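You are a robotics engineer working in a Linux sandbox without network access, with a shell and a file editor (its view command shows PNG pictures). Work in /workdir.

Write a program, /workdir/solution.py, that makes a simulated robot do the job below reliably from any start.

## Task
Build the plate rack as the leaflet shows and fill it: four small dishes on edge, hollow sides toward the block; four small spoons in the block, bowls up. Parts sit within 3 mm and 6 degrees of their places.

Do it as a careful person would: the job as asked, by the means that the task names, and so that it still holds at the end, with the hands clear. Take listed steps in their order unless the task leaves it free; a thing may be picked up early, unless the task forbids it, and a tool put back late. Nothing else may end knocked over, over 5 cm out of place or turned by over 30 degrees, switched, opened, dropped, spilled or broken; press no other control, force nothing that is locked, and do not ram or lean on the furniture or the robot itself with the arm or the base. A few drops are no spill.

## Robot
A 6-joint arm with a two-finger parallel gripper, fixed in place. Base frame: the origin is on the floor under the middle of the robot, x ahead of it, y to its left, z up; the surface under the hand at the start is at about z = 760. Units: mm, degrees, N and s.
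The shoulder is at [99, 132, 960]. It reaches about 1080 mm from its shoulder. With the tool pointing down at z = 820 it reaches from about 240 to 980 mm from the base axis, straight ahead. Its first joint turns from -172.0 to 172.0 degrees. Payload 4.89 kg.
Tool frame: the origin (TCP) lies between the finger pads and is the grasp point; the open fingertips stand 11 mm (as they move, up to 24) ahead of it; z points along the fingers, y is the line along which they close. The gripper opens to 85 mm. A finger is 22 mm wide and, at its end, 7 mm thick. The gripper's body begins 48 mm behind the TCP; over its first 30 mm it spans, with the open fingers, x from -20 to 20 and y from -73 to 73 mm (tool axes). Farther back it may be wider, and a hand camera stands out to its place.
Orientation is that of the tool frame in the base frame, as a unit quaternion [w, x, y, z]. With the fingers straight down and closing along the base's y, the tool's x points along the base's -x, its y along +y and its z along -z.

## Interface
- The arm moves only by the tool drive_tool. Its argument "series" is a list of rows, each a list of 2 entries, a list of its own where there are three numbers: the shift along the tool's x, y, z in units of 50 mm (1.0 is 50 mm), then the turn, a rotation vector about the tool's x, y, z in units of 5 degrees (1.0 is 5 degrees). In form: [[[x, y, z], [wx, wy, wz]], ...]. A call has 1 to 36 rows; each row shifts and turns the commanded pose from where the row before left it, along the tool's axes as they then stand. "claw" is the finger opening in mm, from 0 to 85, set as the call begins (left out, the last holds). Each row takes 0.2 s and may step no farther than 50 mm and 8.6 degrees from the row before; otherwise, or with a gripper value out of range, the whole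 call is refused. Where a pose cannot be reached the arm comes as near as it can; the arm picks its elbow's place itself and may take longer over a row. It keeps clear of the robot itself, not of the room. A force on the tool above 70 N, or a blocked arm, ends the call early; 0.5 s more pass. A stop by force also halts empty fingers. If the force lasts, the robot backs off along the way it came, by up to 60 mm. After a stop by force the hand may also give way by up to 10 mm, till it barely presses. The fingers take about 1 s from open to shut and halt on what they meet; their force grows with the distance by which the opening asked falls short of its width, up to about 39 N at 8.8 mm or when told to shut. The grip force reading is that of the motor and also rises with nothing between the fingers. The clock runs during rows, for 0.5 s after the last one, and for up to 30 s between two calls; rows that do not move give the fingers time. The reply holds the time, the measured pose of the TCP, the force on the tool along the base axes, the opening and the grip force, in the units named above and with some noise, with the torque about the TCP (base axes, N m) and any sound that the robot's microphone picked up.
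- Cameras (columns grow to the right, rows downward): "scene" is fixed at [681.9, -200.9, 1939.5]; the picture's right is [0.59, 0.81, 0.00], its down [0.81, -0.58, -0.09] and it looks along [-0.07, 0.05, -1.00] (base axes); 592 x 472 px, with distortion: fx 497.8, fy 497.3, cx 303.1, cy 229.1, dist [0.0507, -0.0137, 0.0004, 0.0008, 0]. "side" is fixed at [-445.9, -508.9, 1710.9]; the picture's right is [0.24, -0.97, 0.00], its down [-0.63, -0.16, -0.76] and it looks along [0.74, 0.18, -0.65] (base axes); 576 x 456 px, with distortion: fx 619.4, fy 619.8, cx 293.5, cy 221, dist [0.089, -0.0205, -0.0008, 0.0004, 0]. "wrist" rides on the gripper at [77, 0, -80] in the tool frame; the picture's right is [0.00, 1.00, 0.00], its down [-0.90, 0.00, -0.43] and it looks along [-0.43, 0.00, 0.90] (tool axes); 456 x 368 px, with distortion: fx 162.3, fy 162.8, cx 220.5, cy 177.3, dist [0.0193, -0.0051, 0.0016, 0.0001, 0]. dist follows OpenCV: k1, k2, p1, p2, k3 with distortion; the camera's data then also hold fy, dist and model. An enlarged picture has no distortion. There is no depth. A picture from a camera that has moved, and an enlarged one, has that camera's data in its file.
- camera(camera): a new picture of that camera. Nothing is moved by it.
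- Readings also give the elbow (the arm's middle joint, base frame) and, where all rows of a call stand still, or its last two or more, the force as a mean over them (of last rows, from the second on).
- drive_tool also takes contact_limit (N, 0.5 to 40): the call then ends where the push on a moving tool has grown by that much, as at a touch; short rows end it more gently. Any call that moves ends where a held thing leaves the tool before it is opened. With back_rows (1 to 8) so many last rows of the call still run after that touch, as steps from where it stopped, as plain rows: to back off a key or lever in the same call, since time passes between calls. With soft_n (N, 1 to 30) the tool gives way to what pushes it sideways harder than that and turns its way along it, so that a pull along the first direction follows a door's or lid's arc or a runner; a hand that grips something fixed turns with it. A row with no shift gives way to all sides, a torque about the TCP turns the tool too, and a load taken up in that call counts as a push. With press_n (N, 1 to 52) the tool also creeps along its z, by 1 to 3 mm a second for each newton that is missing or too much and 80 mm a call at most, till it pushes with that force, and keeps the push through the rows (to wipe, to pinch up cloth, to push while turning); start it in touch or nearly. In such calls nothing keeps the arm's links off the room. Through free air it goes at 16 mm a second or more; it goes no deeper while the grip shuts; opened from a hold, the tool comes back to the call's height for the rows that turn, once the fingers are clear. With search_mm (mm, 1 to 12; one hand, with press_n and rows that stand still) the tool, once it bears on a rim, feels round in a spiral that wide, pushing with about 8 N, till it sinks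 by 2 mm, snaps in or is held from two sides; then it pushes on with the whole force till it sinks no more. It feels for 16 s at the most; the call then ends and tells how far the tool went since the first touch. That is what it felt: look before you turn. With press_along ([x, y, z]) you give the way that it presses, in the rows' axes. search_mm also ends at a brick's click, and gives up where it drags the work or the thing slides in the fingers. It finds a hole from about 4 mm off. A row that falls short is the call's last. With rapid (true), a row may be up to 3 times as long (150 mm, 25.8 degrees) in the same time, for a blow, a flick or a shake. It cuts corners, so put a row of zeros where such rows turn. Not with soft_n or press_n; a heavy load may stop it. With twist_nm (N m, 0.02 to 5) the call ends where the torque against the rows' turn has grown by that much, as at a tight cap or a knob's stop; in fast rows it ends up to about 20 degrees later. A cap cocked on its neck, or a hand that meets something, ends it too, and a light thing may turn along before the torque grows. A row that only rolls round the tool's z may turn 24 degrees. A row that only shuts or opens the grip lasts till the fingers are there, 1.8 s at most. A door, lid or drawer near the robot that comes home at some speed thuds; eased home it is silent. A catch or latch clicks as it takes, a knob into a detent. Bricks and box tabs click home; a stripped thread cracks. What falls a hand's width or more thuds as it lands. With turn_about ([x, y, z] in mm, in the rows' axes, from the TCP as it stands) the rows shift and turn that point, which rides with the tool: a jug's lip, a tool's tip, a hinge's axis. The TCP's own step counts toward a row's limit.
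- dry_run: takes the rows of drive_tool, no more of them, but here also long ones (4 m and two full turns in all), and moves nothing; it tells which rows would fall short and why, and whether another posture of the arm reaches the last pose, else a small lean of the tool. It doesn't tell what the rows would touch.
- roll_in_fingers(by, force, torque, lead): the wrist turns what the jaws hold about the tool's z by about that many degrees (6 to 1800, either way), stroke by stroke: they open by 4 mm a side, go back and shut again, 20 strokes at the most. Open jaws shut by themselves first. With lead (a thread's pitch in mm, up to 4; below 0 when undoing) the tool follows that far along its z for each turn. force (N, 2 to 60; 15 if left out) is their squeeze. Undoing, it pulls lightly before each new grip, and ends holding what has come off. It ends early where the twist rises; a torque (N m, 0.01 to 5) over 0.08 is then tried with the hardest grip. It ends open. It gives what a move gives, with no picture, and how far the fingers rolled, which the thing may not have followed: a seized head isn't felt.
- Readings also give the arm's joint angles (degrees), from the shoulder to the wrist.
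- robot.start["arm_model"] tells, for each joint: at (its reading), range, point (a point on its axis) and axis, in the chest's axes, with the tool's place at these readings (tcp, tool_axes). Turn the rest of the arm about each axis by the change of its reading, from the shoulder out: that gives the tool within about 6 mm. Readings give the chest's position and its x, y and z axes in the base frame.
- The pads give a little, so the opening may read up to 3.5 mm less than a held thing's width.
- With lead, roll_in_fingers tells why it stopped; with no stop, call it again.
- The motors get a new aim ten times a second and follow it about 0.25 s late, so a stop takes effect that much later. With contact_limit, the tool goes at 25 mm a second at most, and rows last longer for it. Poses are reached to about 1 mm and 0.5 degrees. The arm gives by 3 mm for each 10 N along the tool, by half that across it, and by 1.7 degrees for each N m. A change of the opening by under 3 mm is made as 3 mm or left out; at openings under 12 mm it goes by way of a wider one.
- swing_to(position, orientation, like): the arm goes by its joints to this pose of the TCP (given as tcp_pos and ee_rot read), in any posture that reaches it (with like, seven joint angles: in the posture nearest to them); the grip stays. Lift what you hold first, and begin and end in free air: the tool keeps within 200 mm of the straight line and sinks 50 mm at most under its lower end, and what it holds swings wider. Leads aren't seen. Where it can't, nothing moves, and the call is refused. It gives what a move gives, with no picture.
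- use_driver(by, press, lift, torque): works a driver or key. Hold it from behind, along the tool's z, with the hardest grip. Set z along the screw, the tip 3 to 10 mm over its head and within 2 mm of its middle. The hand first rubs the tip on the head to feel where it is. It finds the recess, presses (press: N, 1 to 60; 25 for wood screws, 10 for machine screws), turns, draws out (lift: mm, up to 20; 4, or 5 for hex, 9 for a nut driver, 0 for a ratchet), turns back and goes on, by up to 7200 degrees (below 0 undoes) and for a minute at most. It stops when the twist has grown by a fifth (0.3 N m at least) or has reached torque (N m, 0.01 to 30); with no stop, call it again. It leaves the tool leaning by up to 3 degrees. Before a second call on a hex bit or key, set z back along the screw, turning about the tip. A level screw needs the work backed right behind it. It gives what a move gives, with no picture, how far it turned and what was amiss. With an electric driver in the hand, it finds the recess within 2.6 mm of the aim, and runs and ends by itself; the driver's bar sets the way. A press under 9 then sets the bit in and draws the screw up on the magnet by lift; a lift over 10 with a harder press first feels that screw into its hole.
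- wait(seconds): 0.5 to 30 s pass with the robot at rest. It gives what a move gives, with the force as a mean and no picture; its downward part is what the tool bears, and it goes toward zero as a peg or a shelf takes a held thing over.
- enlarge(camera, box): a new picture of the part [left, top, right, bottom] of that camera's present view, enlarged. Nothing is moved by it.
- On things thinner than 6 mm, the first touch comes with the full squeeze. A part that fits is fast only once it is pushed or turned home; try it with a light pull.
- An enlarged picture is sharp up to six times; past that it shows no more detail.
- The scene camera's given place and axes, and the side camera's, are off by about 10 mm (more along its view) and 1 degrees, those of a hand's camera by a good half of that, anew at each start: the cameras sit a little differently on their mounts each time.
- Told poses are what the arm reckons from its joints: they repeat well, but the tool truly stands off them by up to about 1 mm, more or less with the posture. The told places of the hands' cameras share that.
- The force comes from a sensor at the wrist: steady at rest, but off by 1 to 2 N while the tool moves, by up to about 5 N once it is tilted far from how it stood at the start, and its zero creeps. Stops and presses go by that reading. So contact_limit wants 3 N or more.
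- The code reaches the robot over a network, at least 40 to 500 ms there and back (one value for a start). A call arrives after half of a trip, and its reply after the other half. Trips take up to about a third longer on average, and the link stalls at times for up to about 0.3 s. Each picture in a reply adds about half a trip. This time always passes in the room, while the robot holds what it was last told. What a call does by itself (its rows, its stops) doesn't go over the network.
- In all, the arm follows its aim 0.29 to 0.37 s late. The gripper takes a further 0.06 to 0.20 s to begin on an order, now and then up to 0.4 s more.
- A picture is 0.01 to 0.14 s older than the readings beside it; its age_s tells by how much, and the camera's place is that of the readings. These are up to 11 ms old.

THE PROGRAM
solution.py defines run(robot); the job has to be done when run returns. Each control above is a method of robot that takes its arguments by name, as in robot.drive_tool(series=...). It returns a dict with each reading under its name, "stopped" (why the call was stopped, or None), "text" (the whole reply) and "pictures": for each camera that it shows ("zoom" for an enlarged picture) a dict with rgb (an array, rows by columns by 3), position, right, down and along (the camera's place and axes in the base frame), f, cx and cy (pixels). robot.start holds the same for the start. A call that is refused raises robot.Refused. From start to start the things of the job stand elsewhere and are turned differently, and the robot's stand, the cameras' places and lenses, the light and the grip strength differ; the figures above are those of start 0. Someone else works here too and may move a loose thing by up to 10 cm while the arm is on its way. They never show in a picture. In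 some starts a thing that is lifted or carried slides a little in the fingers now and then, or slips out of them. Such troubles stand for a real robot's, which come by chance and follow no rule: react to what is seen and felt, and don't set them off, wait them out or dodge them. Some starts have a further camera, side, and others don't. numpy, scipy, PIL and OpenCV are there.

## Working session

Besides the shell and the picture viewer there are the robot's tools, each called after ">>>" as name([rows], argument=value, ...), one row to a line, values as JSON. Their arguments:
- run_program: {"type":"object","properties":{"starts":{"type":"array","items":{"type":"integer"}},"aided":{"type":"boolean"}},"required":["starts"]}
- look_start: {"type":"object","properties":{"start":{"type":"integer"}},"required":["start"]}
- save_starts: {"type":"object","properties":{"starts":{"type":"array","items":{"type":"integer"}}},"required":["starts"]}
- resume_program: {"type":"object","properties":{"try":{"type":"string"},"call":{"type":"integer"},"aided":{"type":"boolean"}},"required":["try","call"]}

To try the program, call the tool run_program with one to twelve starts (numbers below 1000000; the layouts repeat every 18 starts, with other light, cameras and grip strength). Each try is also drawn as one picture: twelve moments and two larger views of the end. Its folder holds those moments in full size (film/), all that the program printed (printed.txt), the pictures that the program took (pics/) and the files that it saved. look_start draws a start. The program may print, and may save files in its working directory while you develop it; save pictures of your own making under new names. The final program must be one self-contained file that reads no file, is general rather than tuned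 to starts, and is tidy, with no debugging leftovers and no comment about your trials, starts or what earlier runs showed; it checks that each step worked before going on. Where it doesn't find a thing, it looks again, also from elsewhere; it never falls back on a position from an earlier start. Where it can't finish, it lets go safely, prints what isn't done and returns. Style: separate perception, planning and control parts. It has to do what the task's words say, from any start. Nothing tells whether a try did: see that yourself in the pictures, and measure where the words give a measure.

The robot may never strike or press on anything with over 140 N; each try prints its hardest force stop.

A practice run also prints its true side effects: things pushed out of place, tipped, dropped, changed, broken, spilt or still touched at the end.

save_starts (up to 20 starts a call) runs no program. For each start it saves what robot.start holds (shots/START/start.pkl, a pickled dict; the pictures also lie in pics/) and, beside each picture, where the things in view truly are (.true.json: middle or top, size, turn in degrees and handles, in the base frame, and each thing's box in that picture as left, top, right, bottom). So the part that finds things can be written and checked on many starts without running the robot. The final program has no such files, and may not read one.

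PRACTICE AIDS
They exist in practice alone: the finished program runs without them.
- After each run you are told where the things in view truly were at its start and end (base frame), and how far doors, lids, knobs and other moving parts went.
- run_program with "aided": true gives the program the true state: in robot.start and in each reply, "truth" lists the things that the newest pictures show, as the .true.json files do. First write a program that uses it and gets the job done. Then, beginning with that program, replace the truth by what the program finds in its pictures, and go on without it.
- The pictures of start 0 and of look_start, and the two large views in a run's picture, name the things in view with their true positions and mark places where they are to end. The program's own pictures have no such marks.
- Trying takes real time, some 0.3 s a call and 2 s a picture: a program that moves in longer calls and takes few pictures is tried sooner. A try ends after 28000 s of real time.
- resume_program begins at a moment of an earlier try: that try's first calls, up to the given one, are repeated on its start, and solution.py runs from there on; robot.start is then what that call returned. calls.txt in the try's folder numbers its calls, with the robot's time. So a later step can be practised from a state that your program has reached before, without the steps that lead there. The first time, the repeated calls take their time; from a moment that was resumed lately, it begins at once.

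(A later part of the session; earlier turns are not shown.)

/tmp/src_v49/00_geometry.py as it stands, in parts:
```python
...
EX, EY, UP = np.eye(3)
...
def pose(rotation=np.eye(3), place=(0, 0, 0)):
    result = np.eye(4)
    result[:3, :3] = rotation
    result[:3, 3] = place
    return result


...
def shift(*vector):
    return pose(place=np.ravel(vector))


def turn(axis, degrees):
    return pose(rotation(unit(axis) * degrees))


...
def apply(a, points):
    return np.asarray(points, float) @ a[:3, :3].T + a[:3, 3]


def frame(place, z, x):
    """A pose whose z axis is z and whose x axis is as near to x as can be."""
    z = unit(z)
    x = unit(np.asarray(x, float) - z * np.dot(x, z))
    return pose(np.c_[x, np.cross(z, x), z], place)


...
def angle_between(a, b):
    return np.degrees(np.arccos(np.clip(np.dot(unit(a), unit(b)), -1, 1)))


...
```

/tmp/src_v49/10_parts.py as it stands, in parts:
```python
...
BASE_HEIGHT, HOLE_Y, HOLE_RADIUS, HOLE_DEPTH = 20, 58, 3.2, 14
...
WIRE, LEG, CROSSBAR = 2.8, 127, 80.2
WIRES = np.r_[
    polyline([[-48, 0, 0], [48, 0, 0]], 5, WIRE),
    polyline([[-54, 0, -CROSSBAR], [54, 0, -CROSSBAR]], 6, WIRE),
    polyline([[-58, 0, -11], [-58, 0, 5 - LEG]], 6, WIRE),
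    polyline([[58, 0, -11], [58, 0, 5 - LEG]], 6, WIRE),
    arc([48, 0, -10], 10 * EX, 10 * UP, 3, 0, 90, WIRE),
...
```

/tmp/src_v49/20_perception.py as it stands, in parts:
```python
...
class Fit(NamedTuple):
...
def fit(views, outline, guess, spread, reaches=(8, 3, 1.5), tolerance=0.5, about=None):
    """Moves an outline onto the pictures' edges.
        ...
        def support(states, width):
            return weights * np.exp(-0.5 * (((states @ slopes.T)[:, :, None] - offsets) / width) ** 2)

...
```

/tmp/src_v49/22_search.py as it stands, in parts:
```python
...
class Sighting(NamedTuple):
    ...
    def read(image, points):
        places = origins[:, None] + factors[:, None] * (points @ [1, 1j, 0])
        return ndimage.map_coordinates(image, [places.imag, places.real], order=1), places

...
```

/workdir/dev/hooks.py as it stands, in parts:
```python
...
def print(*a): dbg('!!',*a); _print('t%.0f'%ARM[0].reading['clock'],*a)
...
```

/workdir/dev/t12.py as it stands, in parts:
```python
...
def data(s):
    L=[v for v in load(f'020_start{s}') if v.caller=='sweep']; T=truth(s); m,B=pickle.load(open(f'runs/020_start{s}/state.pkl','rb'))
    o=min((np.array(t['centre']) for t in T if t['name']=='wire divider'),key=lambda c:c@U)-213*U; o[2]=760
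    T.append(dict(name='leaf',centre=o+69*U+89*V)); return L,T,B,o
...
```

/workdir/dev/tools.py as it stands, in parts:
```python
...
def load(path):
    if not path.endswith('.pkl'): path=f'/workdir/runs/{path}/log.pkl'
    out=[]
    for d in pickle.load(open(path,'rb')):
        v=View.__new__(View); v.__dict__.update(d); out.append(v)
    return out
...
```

```bash
cd /workdir; cat > dev/t60.py <<'E'
exec(open('/workdir/dev/tools.py').read().split("if __name__")[0])
import multiprocessing as mp
def leaning(views,support,spread,leans,reaches):
    foot=frame(apply(support,-LEG*UP),UP,support[:3,0])
    out=[]
    for degrees in leans:
        about=foot@shift(0,LEG*np.sin(np.radians(degrees))-2*np.sign(degrees),HOLE_DEPTH)
        guess=about@turn(EX,degrees)@shift(0,0,LEG)
        r=fit(views,WIRES,guess,spread,reaches,about=about)
        up=apply(r.pose,-LEG*UP)[2]-foot[2,3]
        out.append((r,up))
    return out
def job(a):
    s,k=a; run=f'051_start{s}'; L=load(run); d=pickle.load(open(f'/workdir/runs/{run}/data.pkl','rb'))[k]
    near=[t for t in d['truth'] if 836<t['centre'][2]<850 and min(np.linalg.norm(T[:2,3]-t['centre'][:2]) for T in d['things'])<60]
    line=f"{s:2d} {d['label']:10s} {'POS tilt %2d'%near[0]['tilt'] if near else 'neg        '}"
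    for name,idx in (('top',d['top']),('slant2',d['slant'][:2]),('all6',d['top']+d['slant'][:2])):
        views=[L[i] for i in idx]; t=time.process_time()
        rs=[x for T in d['things'] for x in leaning(views,T,(5,5,1.5,3,1.5,4),(-21,-13,-5,5,13,21),(8,3,1.5))]
        rs=[x for x in rs if x[1]>6]
        r,up=max(rs,key=lambda x:x[0].quality)
        c=apply(r.pose,[0,0,-62.3]); err=np.linalg.norm(c-near[0]['centre']) if near else 0
        line+=f" | {name} q{r.quality:.2f} up{up:3.0f} t{angle_between(r.pose[:3,2],UP):3.0f} e{err:4.1f} {time.process_time()-t:.0f}s"
    return line
if __name__=='__main__':
    jobs=[(s,k) for s in range(12) for k in range(len(pickle.load(open(f'/workdir/runs/051_start{s}/data.pkl','rb'))))]
    with mp.Pool(2) as p: print('\n'.join(sorted(p.map(job,jobs,1),key=lambda l:l[14:17])))
E
OMP_NUM_THREADS=1 OPENBLAS_NUM_THREADS=1 python3 dev/t60.py
```

```text
 0 holder     POS tilt 12 | top q0.39 up 16 t 12 e 3.4 1s | slant2 q0.50 up 17 t 11 e 3.2 0s | all6 q0.43 up 18 t 12 e 1.7 1s
 1 base       POS tilt 14 | top q0.50 up 11 t 13 e 2.7 0s | slant2 q0.49 up 14 t 15 e 1.5 0s | all6 q0.45 up 14 t 15 e 1.4 1s
 1 holder     POS tilt 17 | top q0.45 up  6 t  6 e19.8 1s | slant2 q0.50 up 12 t 18 e 0.6 0s | all6 q0.44 up 13 t 19 e 0.6 1s
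 3 holder     POS tilt 11 | top q0.49 up 14 t 11 e 1.1 1s | slant2 q0.58 up 13 t 10 e 1.0 0s | all6 q0.51 up 14 t 11 e 0.9 1s
 5 holder     POS tilt 18 | top q0.54 up 15 t 18 e 3.2 1s | slant2 q0.52 up 17 t 18 e 1.1 0s | all6 q0.52 up 18 t 18 e 0.7 1s
 6 base       POS tilt  5 | top q0.45 up 14 t  5 e 0.9 0s | slant2 q0.59 up 13 t  5 e 1.4 0s | all6 q0.51 up 13 t  5 e 1.2 1s
 6 holder     POS tilt 22 | top q0.37 up 13 t 16 e 1.5 1s | slant2 q0.36 up 12 t 22 e 5.4 0s | all6 q0.37 up 12 t 17 e 1.2 1s
 8 holder     POS tilt 16 | top q0.50 up 15 t 16 e 0.5 1s | slant2 q0.53 up 14 t 15 e 1.4 0s | all6 q0.50 up 15 t 16 e 0.7 1s
 9 base       POS tilt  4 | top q0.47 up 12 t  4 e 2.4 1s | slant2 q0.52 up 13 t  4 e 2.0 0s | all6 q0.48 up 13 t  4 e 1.9 1s
 9 holder     POS tilt 14 | top q0.57 up 13 t 14 e 0.8 0s | slant2 q0.60 up 13 t 14 e 0.9 0s | all6 q0.58 up 13 t 14 e 0.8 1s
10 holder     POS tilt 16 | top q0.51 up 17 t 16 e 1.9 1s | slant2 q0.52 up 17 t 16 e 1.8 0s | all6 q0.51 up 17 t 16 e 1.7 1s
11 base       POS tilt 19 | top q0.56 up 14 t 19 e 0.8 0s | slant2 q0.56 up 14 t 19 e 1.0 0s | all6 q0.56 up 14 t 19 e 0.9 1s
11 holder     POS tilt  8 | top q0.50 up 17 t  8 e 2.0 1s | slant2 q0.55 up 17 t  8 e 1.6 0s | all6 q0.52 up 17 t  8 e 1.6 1s
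 0 base clean neg         | top q0.39 up  8 t  2 e 0.0 0s | slant2 q0.20 up 11 t  1 e 0.0 0s | all6 q0.35 up  9 t  2 e 0.0 1s
 0 base       neg         | top q0.36 up  9 t  2 e 0.0 0s | slant2 q0.22 up 11 t 12 e 0.0 0s | all6 q0.34 up  9 t  2 e 0.0 1s
 1 base clean neg         | top q0.33 up 12 t  0 e 0.0 0s | slant2 q0.20 up 14 t  9 e 0.0 0s | all6 q0.30 up 11 t  0 e 0.0 1s
 2 base clean neg         | top q0.35 up 11 t  1 e 0.0 1s | slant2 q0.27 up 13 t 27 e 0.0 0s | all6 q0.32 up 11 t  1 e 0.0 1s
 3 base clean neg         | top q0.37 up 10 t  3 e 0.0 0s | slant2 q0.21 up 14 t 13 e 0.0 0s | all6 q0.35 up  8 t  2 e 0.0 1s
 3 base       neg         | top q0.35 up 12 t  5 e 0.0 0s | slant2 q0.24 up 15 t 15 e 0.0 0s | all6 q0.33 up  8 t  3 e 0.0 1s
 4 base clean neg         | top q0.34 up 12 t  4 e 0.0 0s | slant2 q0.18 up 14 t 14 e 0.0 0s | all6 q0.29 up 12 t  4 e 0.0 1s
 5 base clean neg         | top q0.31 up 14 t  3 e 0.0 0s | slant2 q0.20 up 14 t 12 e 0.0 0s | all6 q0.32 up  8 t  2 e 0.0 1s
 5 base       neg         | top q0.34 up  7 t 19 e 0.0 0s | slant2 q0.22 up 13 t 15 e 0.0 0s | all6 q0.33 up  7 t  3 e 0.0 1s
 6 base clean neg         | top q0.40 up  9 t  4 e 0.0 0s | slant2 q0.28 up 14 t 13 e 0.0 0s | all6 q0.35 up  9 t  4 e 0.0 1s
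 7 base clean neg         | top q0.32 up 12 t  3 e 0.0 1s | slant2 q0.20 up 12 t  4 e 0.0 0s | all6 q0.32 up  8 t  2 e 0.0 1s
 8 base clean neg         | top q0.34 up 12 t  1 e 0.0 0s | slant2 q0.26 up 16 t 16 e 0.0 0s | all6 q0.35 up  8 t  0 e 0.0 1s
 8 base       neg         | top q0.34 up 11 t  2 e 0.0 0s | slant2 q0.24 up 16 t 16 e 0.0 0s | all6 q0.30 up 11 t  1 e 0.0 1s
 9 base clean neg         | top q0.35 up 11 t  1 e 0.0 1s | slant2 q0.25 up 13 t  1 e 0.0 0s | all6 q0.32 up  9 t  1 e 0.0 1s
10 base clean neg         | top q0.30 up 14 t  4 e 0.0 0s | slant2 q0.23 up 15 t 15 e 0.0 0s | all6 q0.29 up  8 t  2 e 0.0 1s
10 base       neg         | top q0.30 up 11 t  3 e 0.0 0s | slant2 q0.22 up 12 t  8 e 0.0 0s | all6 q0.28 up 10 t  3 e 0.0 1s
11 base clean neg         | top q0.35 up 11 t  1 e 0.0 0s | slant2 q0.21 up 14 t 16 e 0.0 0s | all6 q0.35 up  8 t  0 e 0.0 1s
```

```bash
cd /workdir && ls src dev runs && wc -l src/*.py && cat src/[0-9]*.py > solution.py && python3 -c "import solution" && awk 'length>120' solution.py | wc -l && diff -r src /tmp/src_v49 | head -30
```

```text
dev:
ba.py
body10.py
body11.py
cal3.pkl
cases.py
d.sh
e1.py
e10.py
e11.py
e12.py
e13.py
e14.py
e15.py
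e2.py
e3.py
e4.py
e5.py
e54.py
e55.py
e56.py
e6.py
e7.py
e8.py
e9.py
ed.py
embed.py
feas.py
fit.py
he0.npy
head.py
hooks.py
kin.py
lib0.py
lib1.py
mk.sh
mkset.py
none.py
ortho.py
resume.py
seq.py
t1.py
t10.py
t11.py
t12.py
t13.py
t14.py
t15.py
t16.py
t17.py
t18.py
t19.py
t2.py
t20.py
t21.py
t22.py
t23.py
t24.py
t25.py
t26.py
t27.py
t28.py
t29.py
t3.py
t30.py
t31.py
t32.py
t33.py
t34.py
t35.py
t36.py
t37.py
t38.py
t39.py
t4.py
t40.py
t41.py
t42.py
t43.py
t44.py
t45.py
t46.py
t47.py
t48.py
t49.py
t5.py
t50.py
t51.py
t52.py
t53.py
t54.py
t55.py
t56.py
t57.py
t58.py
t6.py
t60.py
t7.py
t8.py
t9.py
tools.py
x1.py
x10.py
x2.py
x3.py
x4.py
x5.py
x6.py
x7.py
x8.py
x9.py

runs:
027_start18
027_start20
027_start22
027_start27
028_start18
028_start22
043_start52
043_start53
043_start54
043_start55
043_start56
043_start57
043_start58
043_start59
043_start60
043_start61
043_start62
043_start63
044_start64
044_start65
044_start66
044_start67
044_start68
044_start69
044_start70
044_start71
044_start72
044_start73
044_start74
044_start75
046_start66
046_start76
046_start77
046_start78
046_start79
046_start80
046_start81
046_start82
046_start83
046_start84
046_start85
046_start86
048_start102
048_start87
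048_start88
048_start89
048_start90
048_start91
048_start92
048_start93
048_start94
048_start95
048_start96
048_start97
049_start91
050_start100
050_start101
050_start103
050_start104
050_start105
050_start106
050_start107
050_start108
050_start109
050_start110
050_start98
050_start99
051_start0
051_start1
051_start10
051_start11
051_start2
051_start3
051_start4
051_start5
051_start6
051_start7
051_start8
051_start9

src:
00_geometry.py
10_parts.py
15_hand.py
20_perception.py
22_search.py
30_planning.py
40_control.py
50_scout.py
60_build.py
  119 src/00_geometry.py
  198 src/10_parts.py
   32 src/15_hand.py
  175 src/20_perception.py
  304 src/22_search.py
  469 src/30_planning.py
  164 src/40_control.py
  235 src/50_scout.py
  279 src/60_build.py
 1975 total
0
diff -r src/30_planning.py /tmp/src_v49/30_planning.py
277,280c277
<     """On the top bar, leaning so that the camera sees the legs; one that lies flat is pinched from above.
< 
<     A shallow grip leaves out a second bar close under the first.
<     """
---
>     """On the top bar, leaning so that the camera sees the legs; one that lies flat is pinched from above."""
288d284
<         yield firm_grasp(on_bar([0, 0, 0], 24 * side, 0, way, 6.5), 16, 8, 1.5)
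```

```bash
cd /workdir && cat src/00_geometry.py src/10_parts.py src/15_hand.py
```

```text
"""Builds the plate rack of the leaflet and fills it with four dishes and four spoons.

Lengths are in mm, angles in degrees, forces in N.  A pose is a 4 x 4 matrix; without
further words it is given in the robot's base frame.
"""
import itertools
from collections import Counter
from contextlib import suppress
from functools import cached_property
from typing import Callable, NamedTuple

import cv2
import numpy as np
from scipy import fft, ndimage
from scipy.optimize import least_squares
from scipy.spatial.distance import cdist
from scipy.spatial.transform import Rotation

TABLE, BOARD = 760, 8   # the height of the table, and that of the boards which may lie on it

# ----------------------------------------------------------------------------------------
# Geometry
# ----------------------------------------------------------------------------------------

EX, EY, UP = np.eye(3)


def unit(vector):
    vector = np.asarray(vector, float)
    return vector / np.linalg.norm(vector, axis=-1, keepdims=True)


def pose(rotation=np.eye(3), place=(0, 0, 0)):
    result = np.eye(4)
    result[:3, :3] = rotation
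    result[:3, 3] = place
    return result


def rotation(vector):
    """The matrix of a rotation vector in degrees."""
    return cv2.Rodrigues(np.radians(np.asarray(vector, float)))[0]


def rotation_vector(matrix):
    return Rotation.from_matrix(matrix[:3, :3]).as_rotvec(degrees=True)


def shift(*vector):
    return pose(place=np.ravel(vector))


def turn(axis, degrees):
    return pose(rotation(unit(axis) * degrees))


def nudge(six):
    """The pose of three shifts and a rotation vector."""
    return pose(rotation(six[3:]), six[:3])


def inverse(a):
    return pose(a[:3, :3].T, -a[:3, :3].T @ a[:3, 3])


def apply(a, points):
    return np.asarray(points, float) @ a[:3, :3].T + a[:3, 3]


def frame(place, z, x):
    """A pose whose z axis is z and whose x axis is as near to x as can be."""
    z = unit(z)
    x = unit(np.asarray(x, float) - z * np.dot(x, z))
    return pose(np.c_[x, np.cross(z, x), z], place)


def heading(degrees):
    return np.array([np.cos(np.radians(degrees)), np.sin(np.radians(degrees)), 0.0])


def bearing(vector):
    return np.degrees(np.arctan2(vector[1], vector[0]))


def level(vector):
    return unit([vector[0], vector[1], 0.0])


def angle_between(a, b):
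    return np.degrees(np.arccos(np.clip(np.dot(unit(a), unit(b)), -1, 1)))


def apart(a, b):
    """The distance and the angle between two poses."""
    return np.linalg.norm(a[:3, 3] - b[:3, 3]), np.linalg.norm(rotation_vector(inverse(a) @ b))


def blend(a, b, share):
    spin = rotation_vector(inverse(a) @ b)
    return pose(a[:3, :3] @ rotation(spin * share), a[:3, 3] + share * (b[:3, 3] - a[:3, 3]))


def corners(*ranges):
    return np.array(list(itertools.product(*ranges)), float)


def line(a, b, step, spin):
    """Poses from a to b that are at most this step and this turn apart."""
    distance, angle = apart(a, b)
    count = int(max(1, np.ceil(distance / step), np.ceil(angle / spin)))
    return [blend(a, b, (i + 1) / count) for i in range(count)]


def lines(poses, step, spin):
    return [between for a, b in zip(poses, poses[1:]) for between in line(a, b, step, spin)]


def turn_at(point, axis, degrees):
    return shift(point) @ turn(axis, degrees) @ shift(-np.asarray(point))


# ----------------------------------------------------------------------------------------
# The parts: their outlines, their bulk and their places on the rack
# ----------------------------------------------------------------------------------------
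# An outline has one row for each spot on an edge: place, direction, and a wire's radius.


def polyline(points, step, radius=0.0, closed=False):
    points, rows = np.asarray(points, float), []
    for a, b in zip(points, np.roll(points, -1, 0) if closed else points[1:]):
        count = max(1, round(np.linalg.norm(b - a) / step))
        rows += [np.r_[a + (b - a) * (i + 0.5) / count, unit(b - a), radius] for i in range(count)]
    return np.array(rows)


def arc(centre, first, second, count, begin=0, end=360, radius=0.0):
    """Part of the ellipse with the half axes first and second."""
    angles = np.radians(begin + (np.arange(count) + 0.5) / count * (end - begin))[:, None]
    cos, sin = np.cos(angles), np.sin(angles)
    return np.c_[centre + cos * first + sin * second, unit(cos * second - sin * first), np.full(count, radius)]


def rectangle(centre, half_x, half_y, step):
    signs = np.array([[-1, -1, 0], [1, -1, 0], [1, 1, 0], [-1, 1, 0]])
    return polyline(centre + signs * [half_x, half_y, 0], step, closed=True)


def moved_outline(a, rows):
    return np.c_[apply(a, rows[:, :3]), rows[:, 3:6] @ a[:3, :3].T, rows[:, 6]]


def balls(points, radius):
    return np.c_[points, np.full(len(points), float(radius))]


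def beads(a, b, count, radius):
    return balls(np.linspace(a, b, count), radius)


def moved_balls(a, spheres):
    return np.c_[apply(a, spheres[:, :3]), spheres[:, 3]]


class Solid(NamedTuple):
    """A box, or a cylinder about z if it is a disc."""
    pose: np.ndarray
    half: tuple
    disc: bool = False


def distances(spheres, solids):
    """How far each ball is from the nearest solid."""
    if not solids:
        return np.full(len(spheres), np.inf)
    poses = np.array([solid.pose for solid in solids])
    half = np.array([solid.half for solid in solids], float)
    discs = np.array([solid.disc for solid in solids])
    local = np.abs((spheres[:, :3] - poses[:, None, :3, 3]) @ poses[:, :3, :3])
    local[discs, :, 0] = np.hypot(local[discs, :, 0], local[discs, :, 1])
    local[discs, :, 1] = 0
    beyond = local - half[:, None]
    gaps = np.linalg.norm(np.maximum(beyond, 0), axis=2) + np.minimum(beyond.max(2), 0)
    return gaps.min(0) - spheres[:, 3]


class Kind:
    """A kind of thing: its outline, solids for when it stands, and balls for when it is carried."""

    def __init__(self, name, outline, solids, spheres=np.zeros((0, 4)), twin=None):
        self.name, self.outline, self.solids, self.balls = name, outline, solids, spheres
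        self.twins = [np.eye(4)] if twin is None else [np.eye(4), turn(twin, 180)]
        self.middle = (outline[:, :3].min(0) + outline[:, :3].max(0)) / 2
        self.normal = np.linalg.svd(outline[:, :3] - outline[:, :3].mean(0), full_matrices=False)[2][2]

    def hull(self, where, margin=0.0):
        """The corners of a box round a thing of this kind."""
        points = self.outline[:, :3]
        return apply(where, corners(*zip(points.min(0) - margin, points.max(0) + margin)))

    def bulk(self, where):
        return [solid._replace(pose=where @ solid.pose) for solid in self.solids]

    def lowest(self, where):
        return min(solid.pose[2, 3] - np.abs(solid.pose[2, :3]) @ solid.half for solid in self.bulk(where))


# The base: origin in the middle of its top, x toward the dowels.
BASE_HEIGHT, HOLE_Y, HOLE_RADIUS, HOLE_DEPTH = 20, 58, 3.2, 14
DOWEL_X, DOWEL_Y, DOWEL_HEIGHT, RIB_Y = 90, 35, 12, 36
DIVIDER_ROW = (-125, -95, -65, -35, -5)
HOLES = corners(DIVIDER_ROW, [-HOLE_Y, HOLE_Y], [0])
BASE = Kind('base', rectangle((0, 0, 0), 150, 75, 7), [Solid(shift(0, 0, -10), (150, 75, 10))]
            + [Solid(shift(DOWEL_X, y, 6), (4, 4, 6), True) for y in (-DOWEL_Y, DOWEL_Y)]
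            + [Solid(shift(-65, y, 3.5), (74, 4, 3.5)) for y in (-RIB_Y, RIB_Y)], twin=UP)


def base_silhouette(eye):
    """The base's outline from an eye given in its axes: where a side shows, its lower edge."""
    rows = BASE.outline.copy()
    rows[((eye - rows[:, :3]) * np.cross(rows[:, 3:6], UP)).sum(1) > 0, 2] -= BASE_HEIGHT
    return rows


# A divider: origin in the middle of its top bar, x along the bar, legs down.
WIRE, LEG, CROSSBAR = 2.8, 127, 80.2
WIRES = np.r_[
    polyline([[-48, 0, 0], [48, 0, 0]], 5, WIRE),
    polyline([[-54, 0, -CROSSBAR], [54, 0, -CROSSBAR]], 6, WIRE),
    polyline([[-58, 0, -11], [-58, 0, 5 - LEG]], 6, WIRE),
    polyline([[58, 0, -11], [58, 0, 5 - LEG]], 6, WIRE),
    arc([48, 0, -10], 10 * EX, 10 * UP, 3, 0, 90, WIRE),
    arc([-48, 0, -10], 10 * EX, 10 * UP, 3, 90, 180, WIRE)]
DIVIDER = Kind('divider', WIRES, [Solid(shift(0, 0, -62), (61, 3, 65))],
               balls(np.r_[WIRES[::2, :3], corners([-58, 58], [0], [4 - LEG])], 4), UP)
SOCKETS = Solid(shift(0, 0, -118), (70, 18, 10))

# The block: origin in the middle of its top, x along its row of slots.
BLOCK_HEIGHT, SLOT_DEPTH = 60, 44
SLOT_ROW = (-45, -15, 15, 45)
BLOCK = Kind('block', np.concatenate(
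    [rectangle((0, 0, 0), 60, 20, 4)] + [rectangle((x, 0, 0), 2.5, 6.3, 3) for x in SLOT_ROW]),
    [Solid(shift(0, 0, -30), (60, 20, 30))],
    balls(corners([-52, -26, 0, 26, 52], [-12, 12], [-8, -30, -52]), 12), UP)

# A dish: origin in the middle of its rim, z out of the hollow.
RIM, BRIM, FLOOR, DISH_HEIGHT = 70.5, 58.5, 51, 18
DISH = Kind('dish', arc([0, 0, -0.7], 69.8 * EX, 69.8 * EY, 90),
            [Solid(shift(0, 0, -9), (RIM, RIM, 9), True)],
            np.r_[balls(arc([0, 0, -2], 66 * EX, 66 * EY, 20)[:, :3], 6),
                  balls(arc([0, 0, -10], 44 * EX, 44 * EY, 12)[:, :3], 10)])


def dish_profile(eye):
    """What shows of a dish from an eye in its rim's plane, given in its axes: its wall's sides and its floor."""
    facing, half = bearing(eye), np.degrees(np.arccos(BRIM / np.hypot(*eye[:2])))
    walls = [polyline([BRIM * heading(degrees) - 1.5 * UP, FLOOR * heading(degrees) - DISH_HEIGHT * UP], 1.5)[1:-1]
             for degrees in (facing - half, facing + half)]
    floor = arc(-DISH_HEIGHT * UP, FLOOR * EX, FLOOR * EY, 24, facing - half + 12, facing + half - 12)
    return np.concatenate(walls + [floor])


# A spoon: origin in its middle, x toward the bowl, z across its flat.
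SPOON_END, BOWL = 68, ([47.7, 0, 1.1], 20.4 * EX, 13.1 * EY)
SPOON = Kind('spoon', np.concatenate(
    [polyline([[30, 3.5 * s, 1], [-12, 5.5 * s, 1], [-65.5, 5.5 * s, 1], [-68, 3.5 * s, 1], [-68, 0, 1]], 3)
     for s in (1, -1)] + [arc(*BOWL, 28, -155, 155)]),
    [Solid(shift(-19, 0, 0), (49, 5.5, 1.5)), Solid(shift(48.5, 0, 0), (19.5, 13, 3))],
    np.r_[balls(corners(range(-63, 40, 14), [0], [0]), 6), balls(corners([42, 56], [0], [0]), 13)], EX)

# What shows of a spoon between the fingers: the handle's two ends and the shoulders of the bowl.
HELD_SPOON = np.concatenate(
    [polyline(np.multiply(points, [1, side, 1]), step) for side in (1, -1) for points, step in (
        ([[-36, 5.5, 1], [-65.5, 5.5, 1]], 2), ([[-68, 3.5, 1], [-68, 0, 1]], 0.8),
        ([[10, 4.45, 1], [26, 3.7, 1]], 2), ([[30, 2.5, 1], [30, 0, 1]], 0.8))]
    + [arc(*BOWL, 4, *ends) for ends in ((143, 160), (-160, -143))])

STEEL = (DIVIDER, DISH, SPOON)

# The leaflet on its stand: origin in the middle of its foot, x to its right, y toward its back.
# Its outline is the boldest of its print: the base in the plan view and in the six pictures.
SHEET, LEAFLET_HEIGHT = turn(EX, 60), 266
PICTURED_BASES = ((-138.5, 171, 1), (-38, 150.5, 1), (63, 158, 1), (163.5, 149.5, 1), (-139, 25, 1), (-7.5, 19, 1.5))
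LEAFLET = Kind('leaflet', moved_outline(SHEET, np.concatenate(
    [rectangle((126, 70.3, 0), 25.8, 51.6, 6)]
    + [polyline([x, y, 0] + size * np.array([[-57.7, 33, 0], [0, 0, 0], [33.5, 14.2, 0]]), 6)
       for x, y, size in PICTURED_BASES])),
    [Solid(SHEET @ shift(0, 154, -3), (214, 154, 6)), Solid(shift(0, 170, 110), (210, 40, 110))])


class Place:
    """Where on the base the leaflet wants a part, and the height below which it is hidden there."""

    def __init__(self, kind, where, sunk=0):
        self.kind, self.pose, self.sunk = kind, where, sunk


# The leaflet's steps, in their order.
STEPS = [
    [Place(DIVIDER, frame([x, 0, LEG - HOLE_DEPTH], UP, EY)) for x in DIVIDER_ROW],
    [Place(BLOCK, frame([DOWEL_X, 0, BLOCK_HEIGHT], UP, EY))],
    [Place(DISH, frame([x + 22.7, 0, RIM], EX, UP)) for x in DIVIDER_ROW[-2::-1]],
    [Place(SPOON, frame([DOWEL_X, y, BLOCK_HEIGHT - SLOT_DEPTH + SPOON_END], EY, UP), BLOCK_HEIGHT) for y in SLOT_ROW]]
PLACES = [place for step in STEPS for place in step]


def above(height, where, rows):
    """The rows of an outline that lie above a height when it has that pose."""
    return rows[apply(where, rows[:, :3])[:, 2] > height]


def rack_outline(built, eye):
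    """What shows well of the rack from an eye given in the base's axes: base, free holes and block."""
    parts = [base_silhouette(eye)]
    for place in STEPS[0]:
        if place not in built:
            parts += [arc([place.pose[0, 3], y, 0], HOLE_RADIUS * EX, HOLE_RADIUS * EY, 8) for y in (-HOLE_Y, HOLE_Y)]
    return np.concatenate(parts + [moved_outline(place.pose, BLOCK.outline) for place in built if place.kind is BLOCK])


# ----------------------------------------------------------------------------------------
# The hand, in the tool's axes
# ----------------------------------------------------------------------------------------

FINGER_WIDTH, FINGER_THICKNESS = 22, 7
TOOL_DOWN = pose(np.diag([-1.0, 1.0, -1.0]))
HAND_CAMERA = frame([77, 0, -80], [-0.4305, 0, 0.9026], EY)
PALM = np.r_[beads([0, 0, -262], [0, 0, -92], 8, 43),
             beads([0, -48, -66], [0, 48, -66], 7, 23),
             beads([0, -22, -38], [0, 22, -38], 3, 17),
             beads([45, 0, -118], [80, 0, -92], 2, 32)]


def fingertip(opening):
    """How far the fingertips stand ahead of the tool's origin: they swing on links."""
    return np.sqrt(57.5 ** 2 - (opening / 2 - 5.6) ** 2) - 32.9


def fingers(opening):
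    return balls(corners([-5, 5], [-opening / 2 - 5, opening / 2 + 5], fingertip(opening) - np.arange(8, 50, 12)), 8.5)


def downhill(tool):
    """The way in which a held thing slides between the pads."""
    return unit(tool[2, 1] * tool[:3, 1] - UP + 1e-6 * tool[:3, 2])


def finger_corners(opening):
    outside = opening / 2 + FINGER_THICKNESS
    return corners([-FINGER_WIDTH / 2, FINGER_WIDTH / 2], [-outside, outside], [fingertip(opening)])
```

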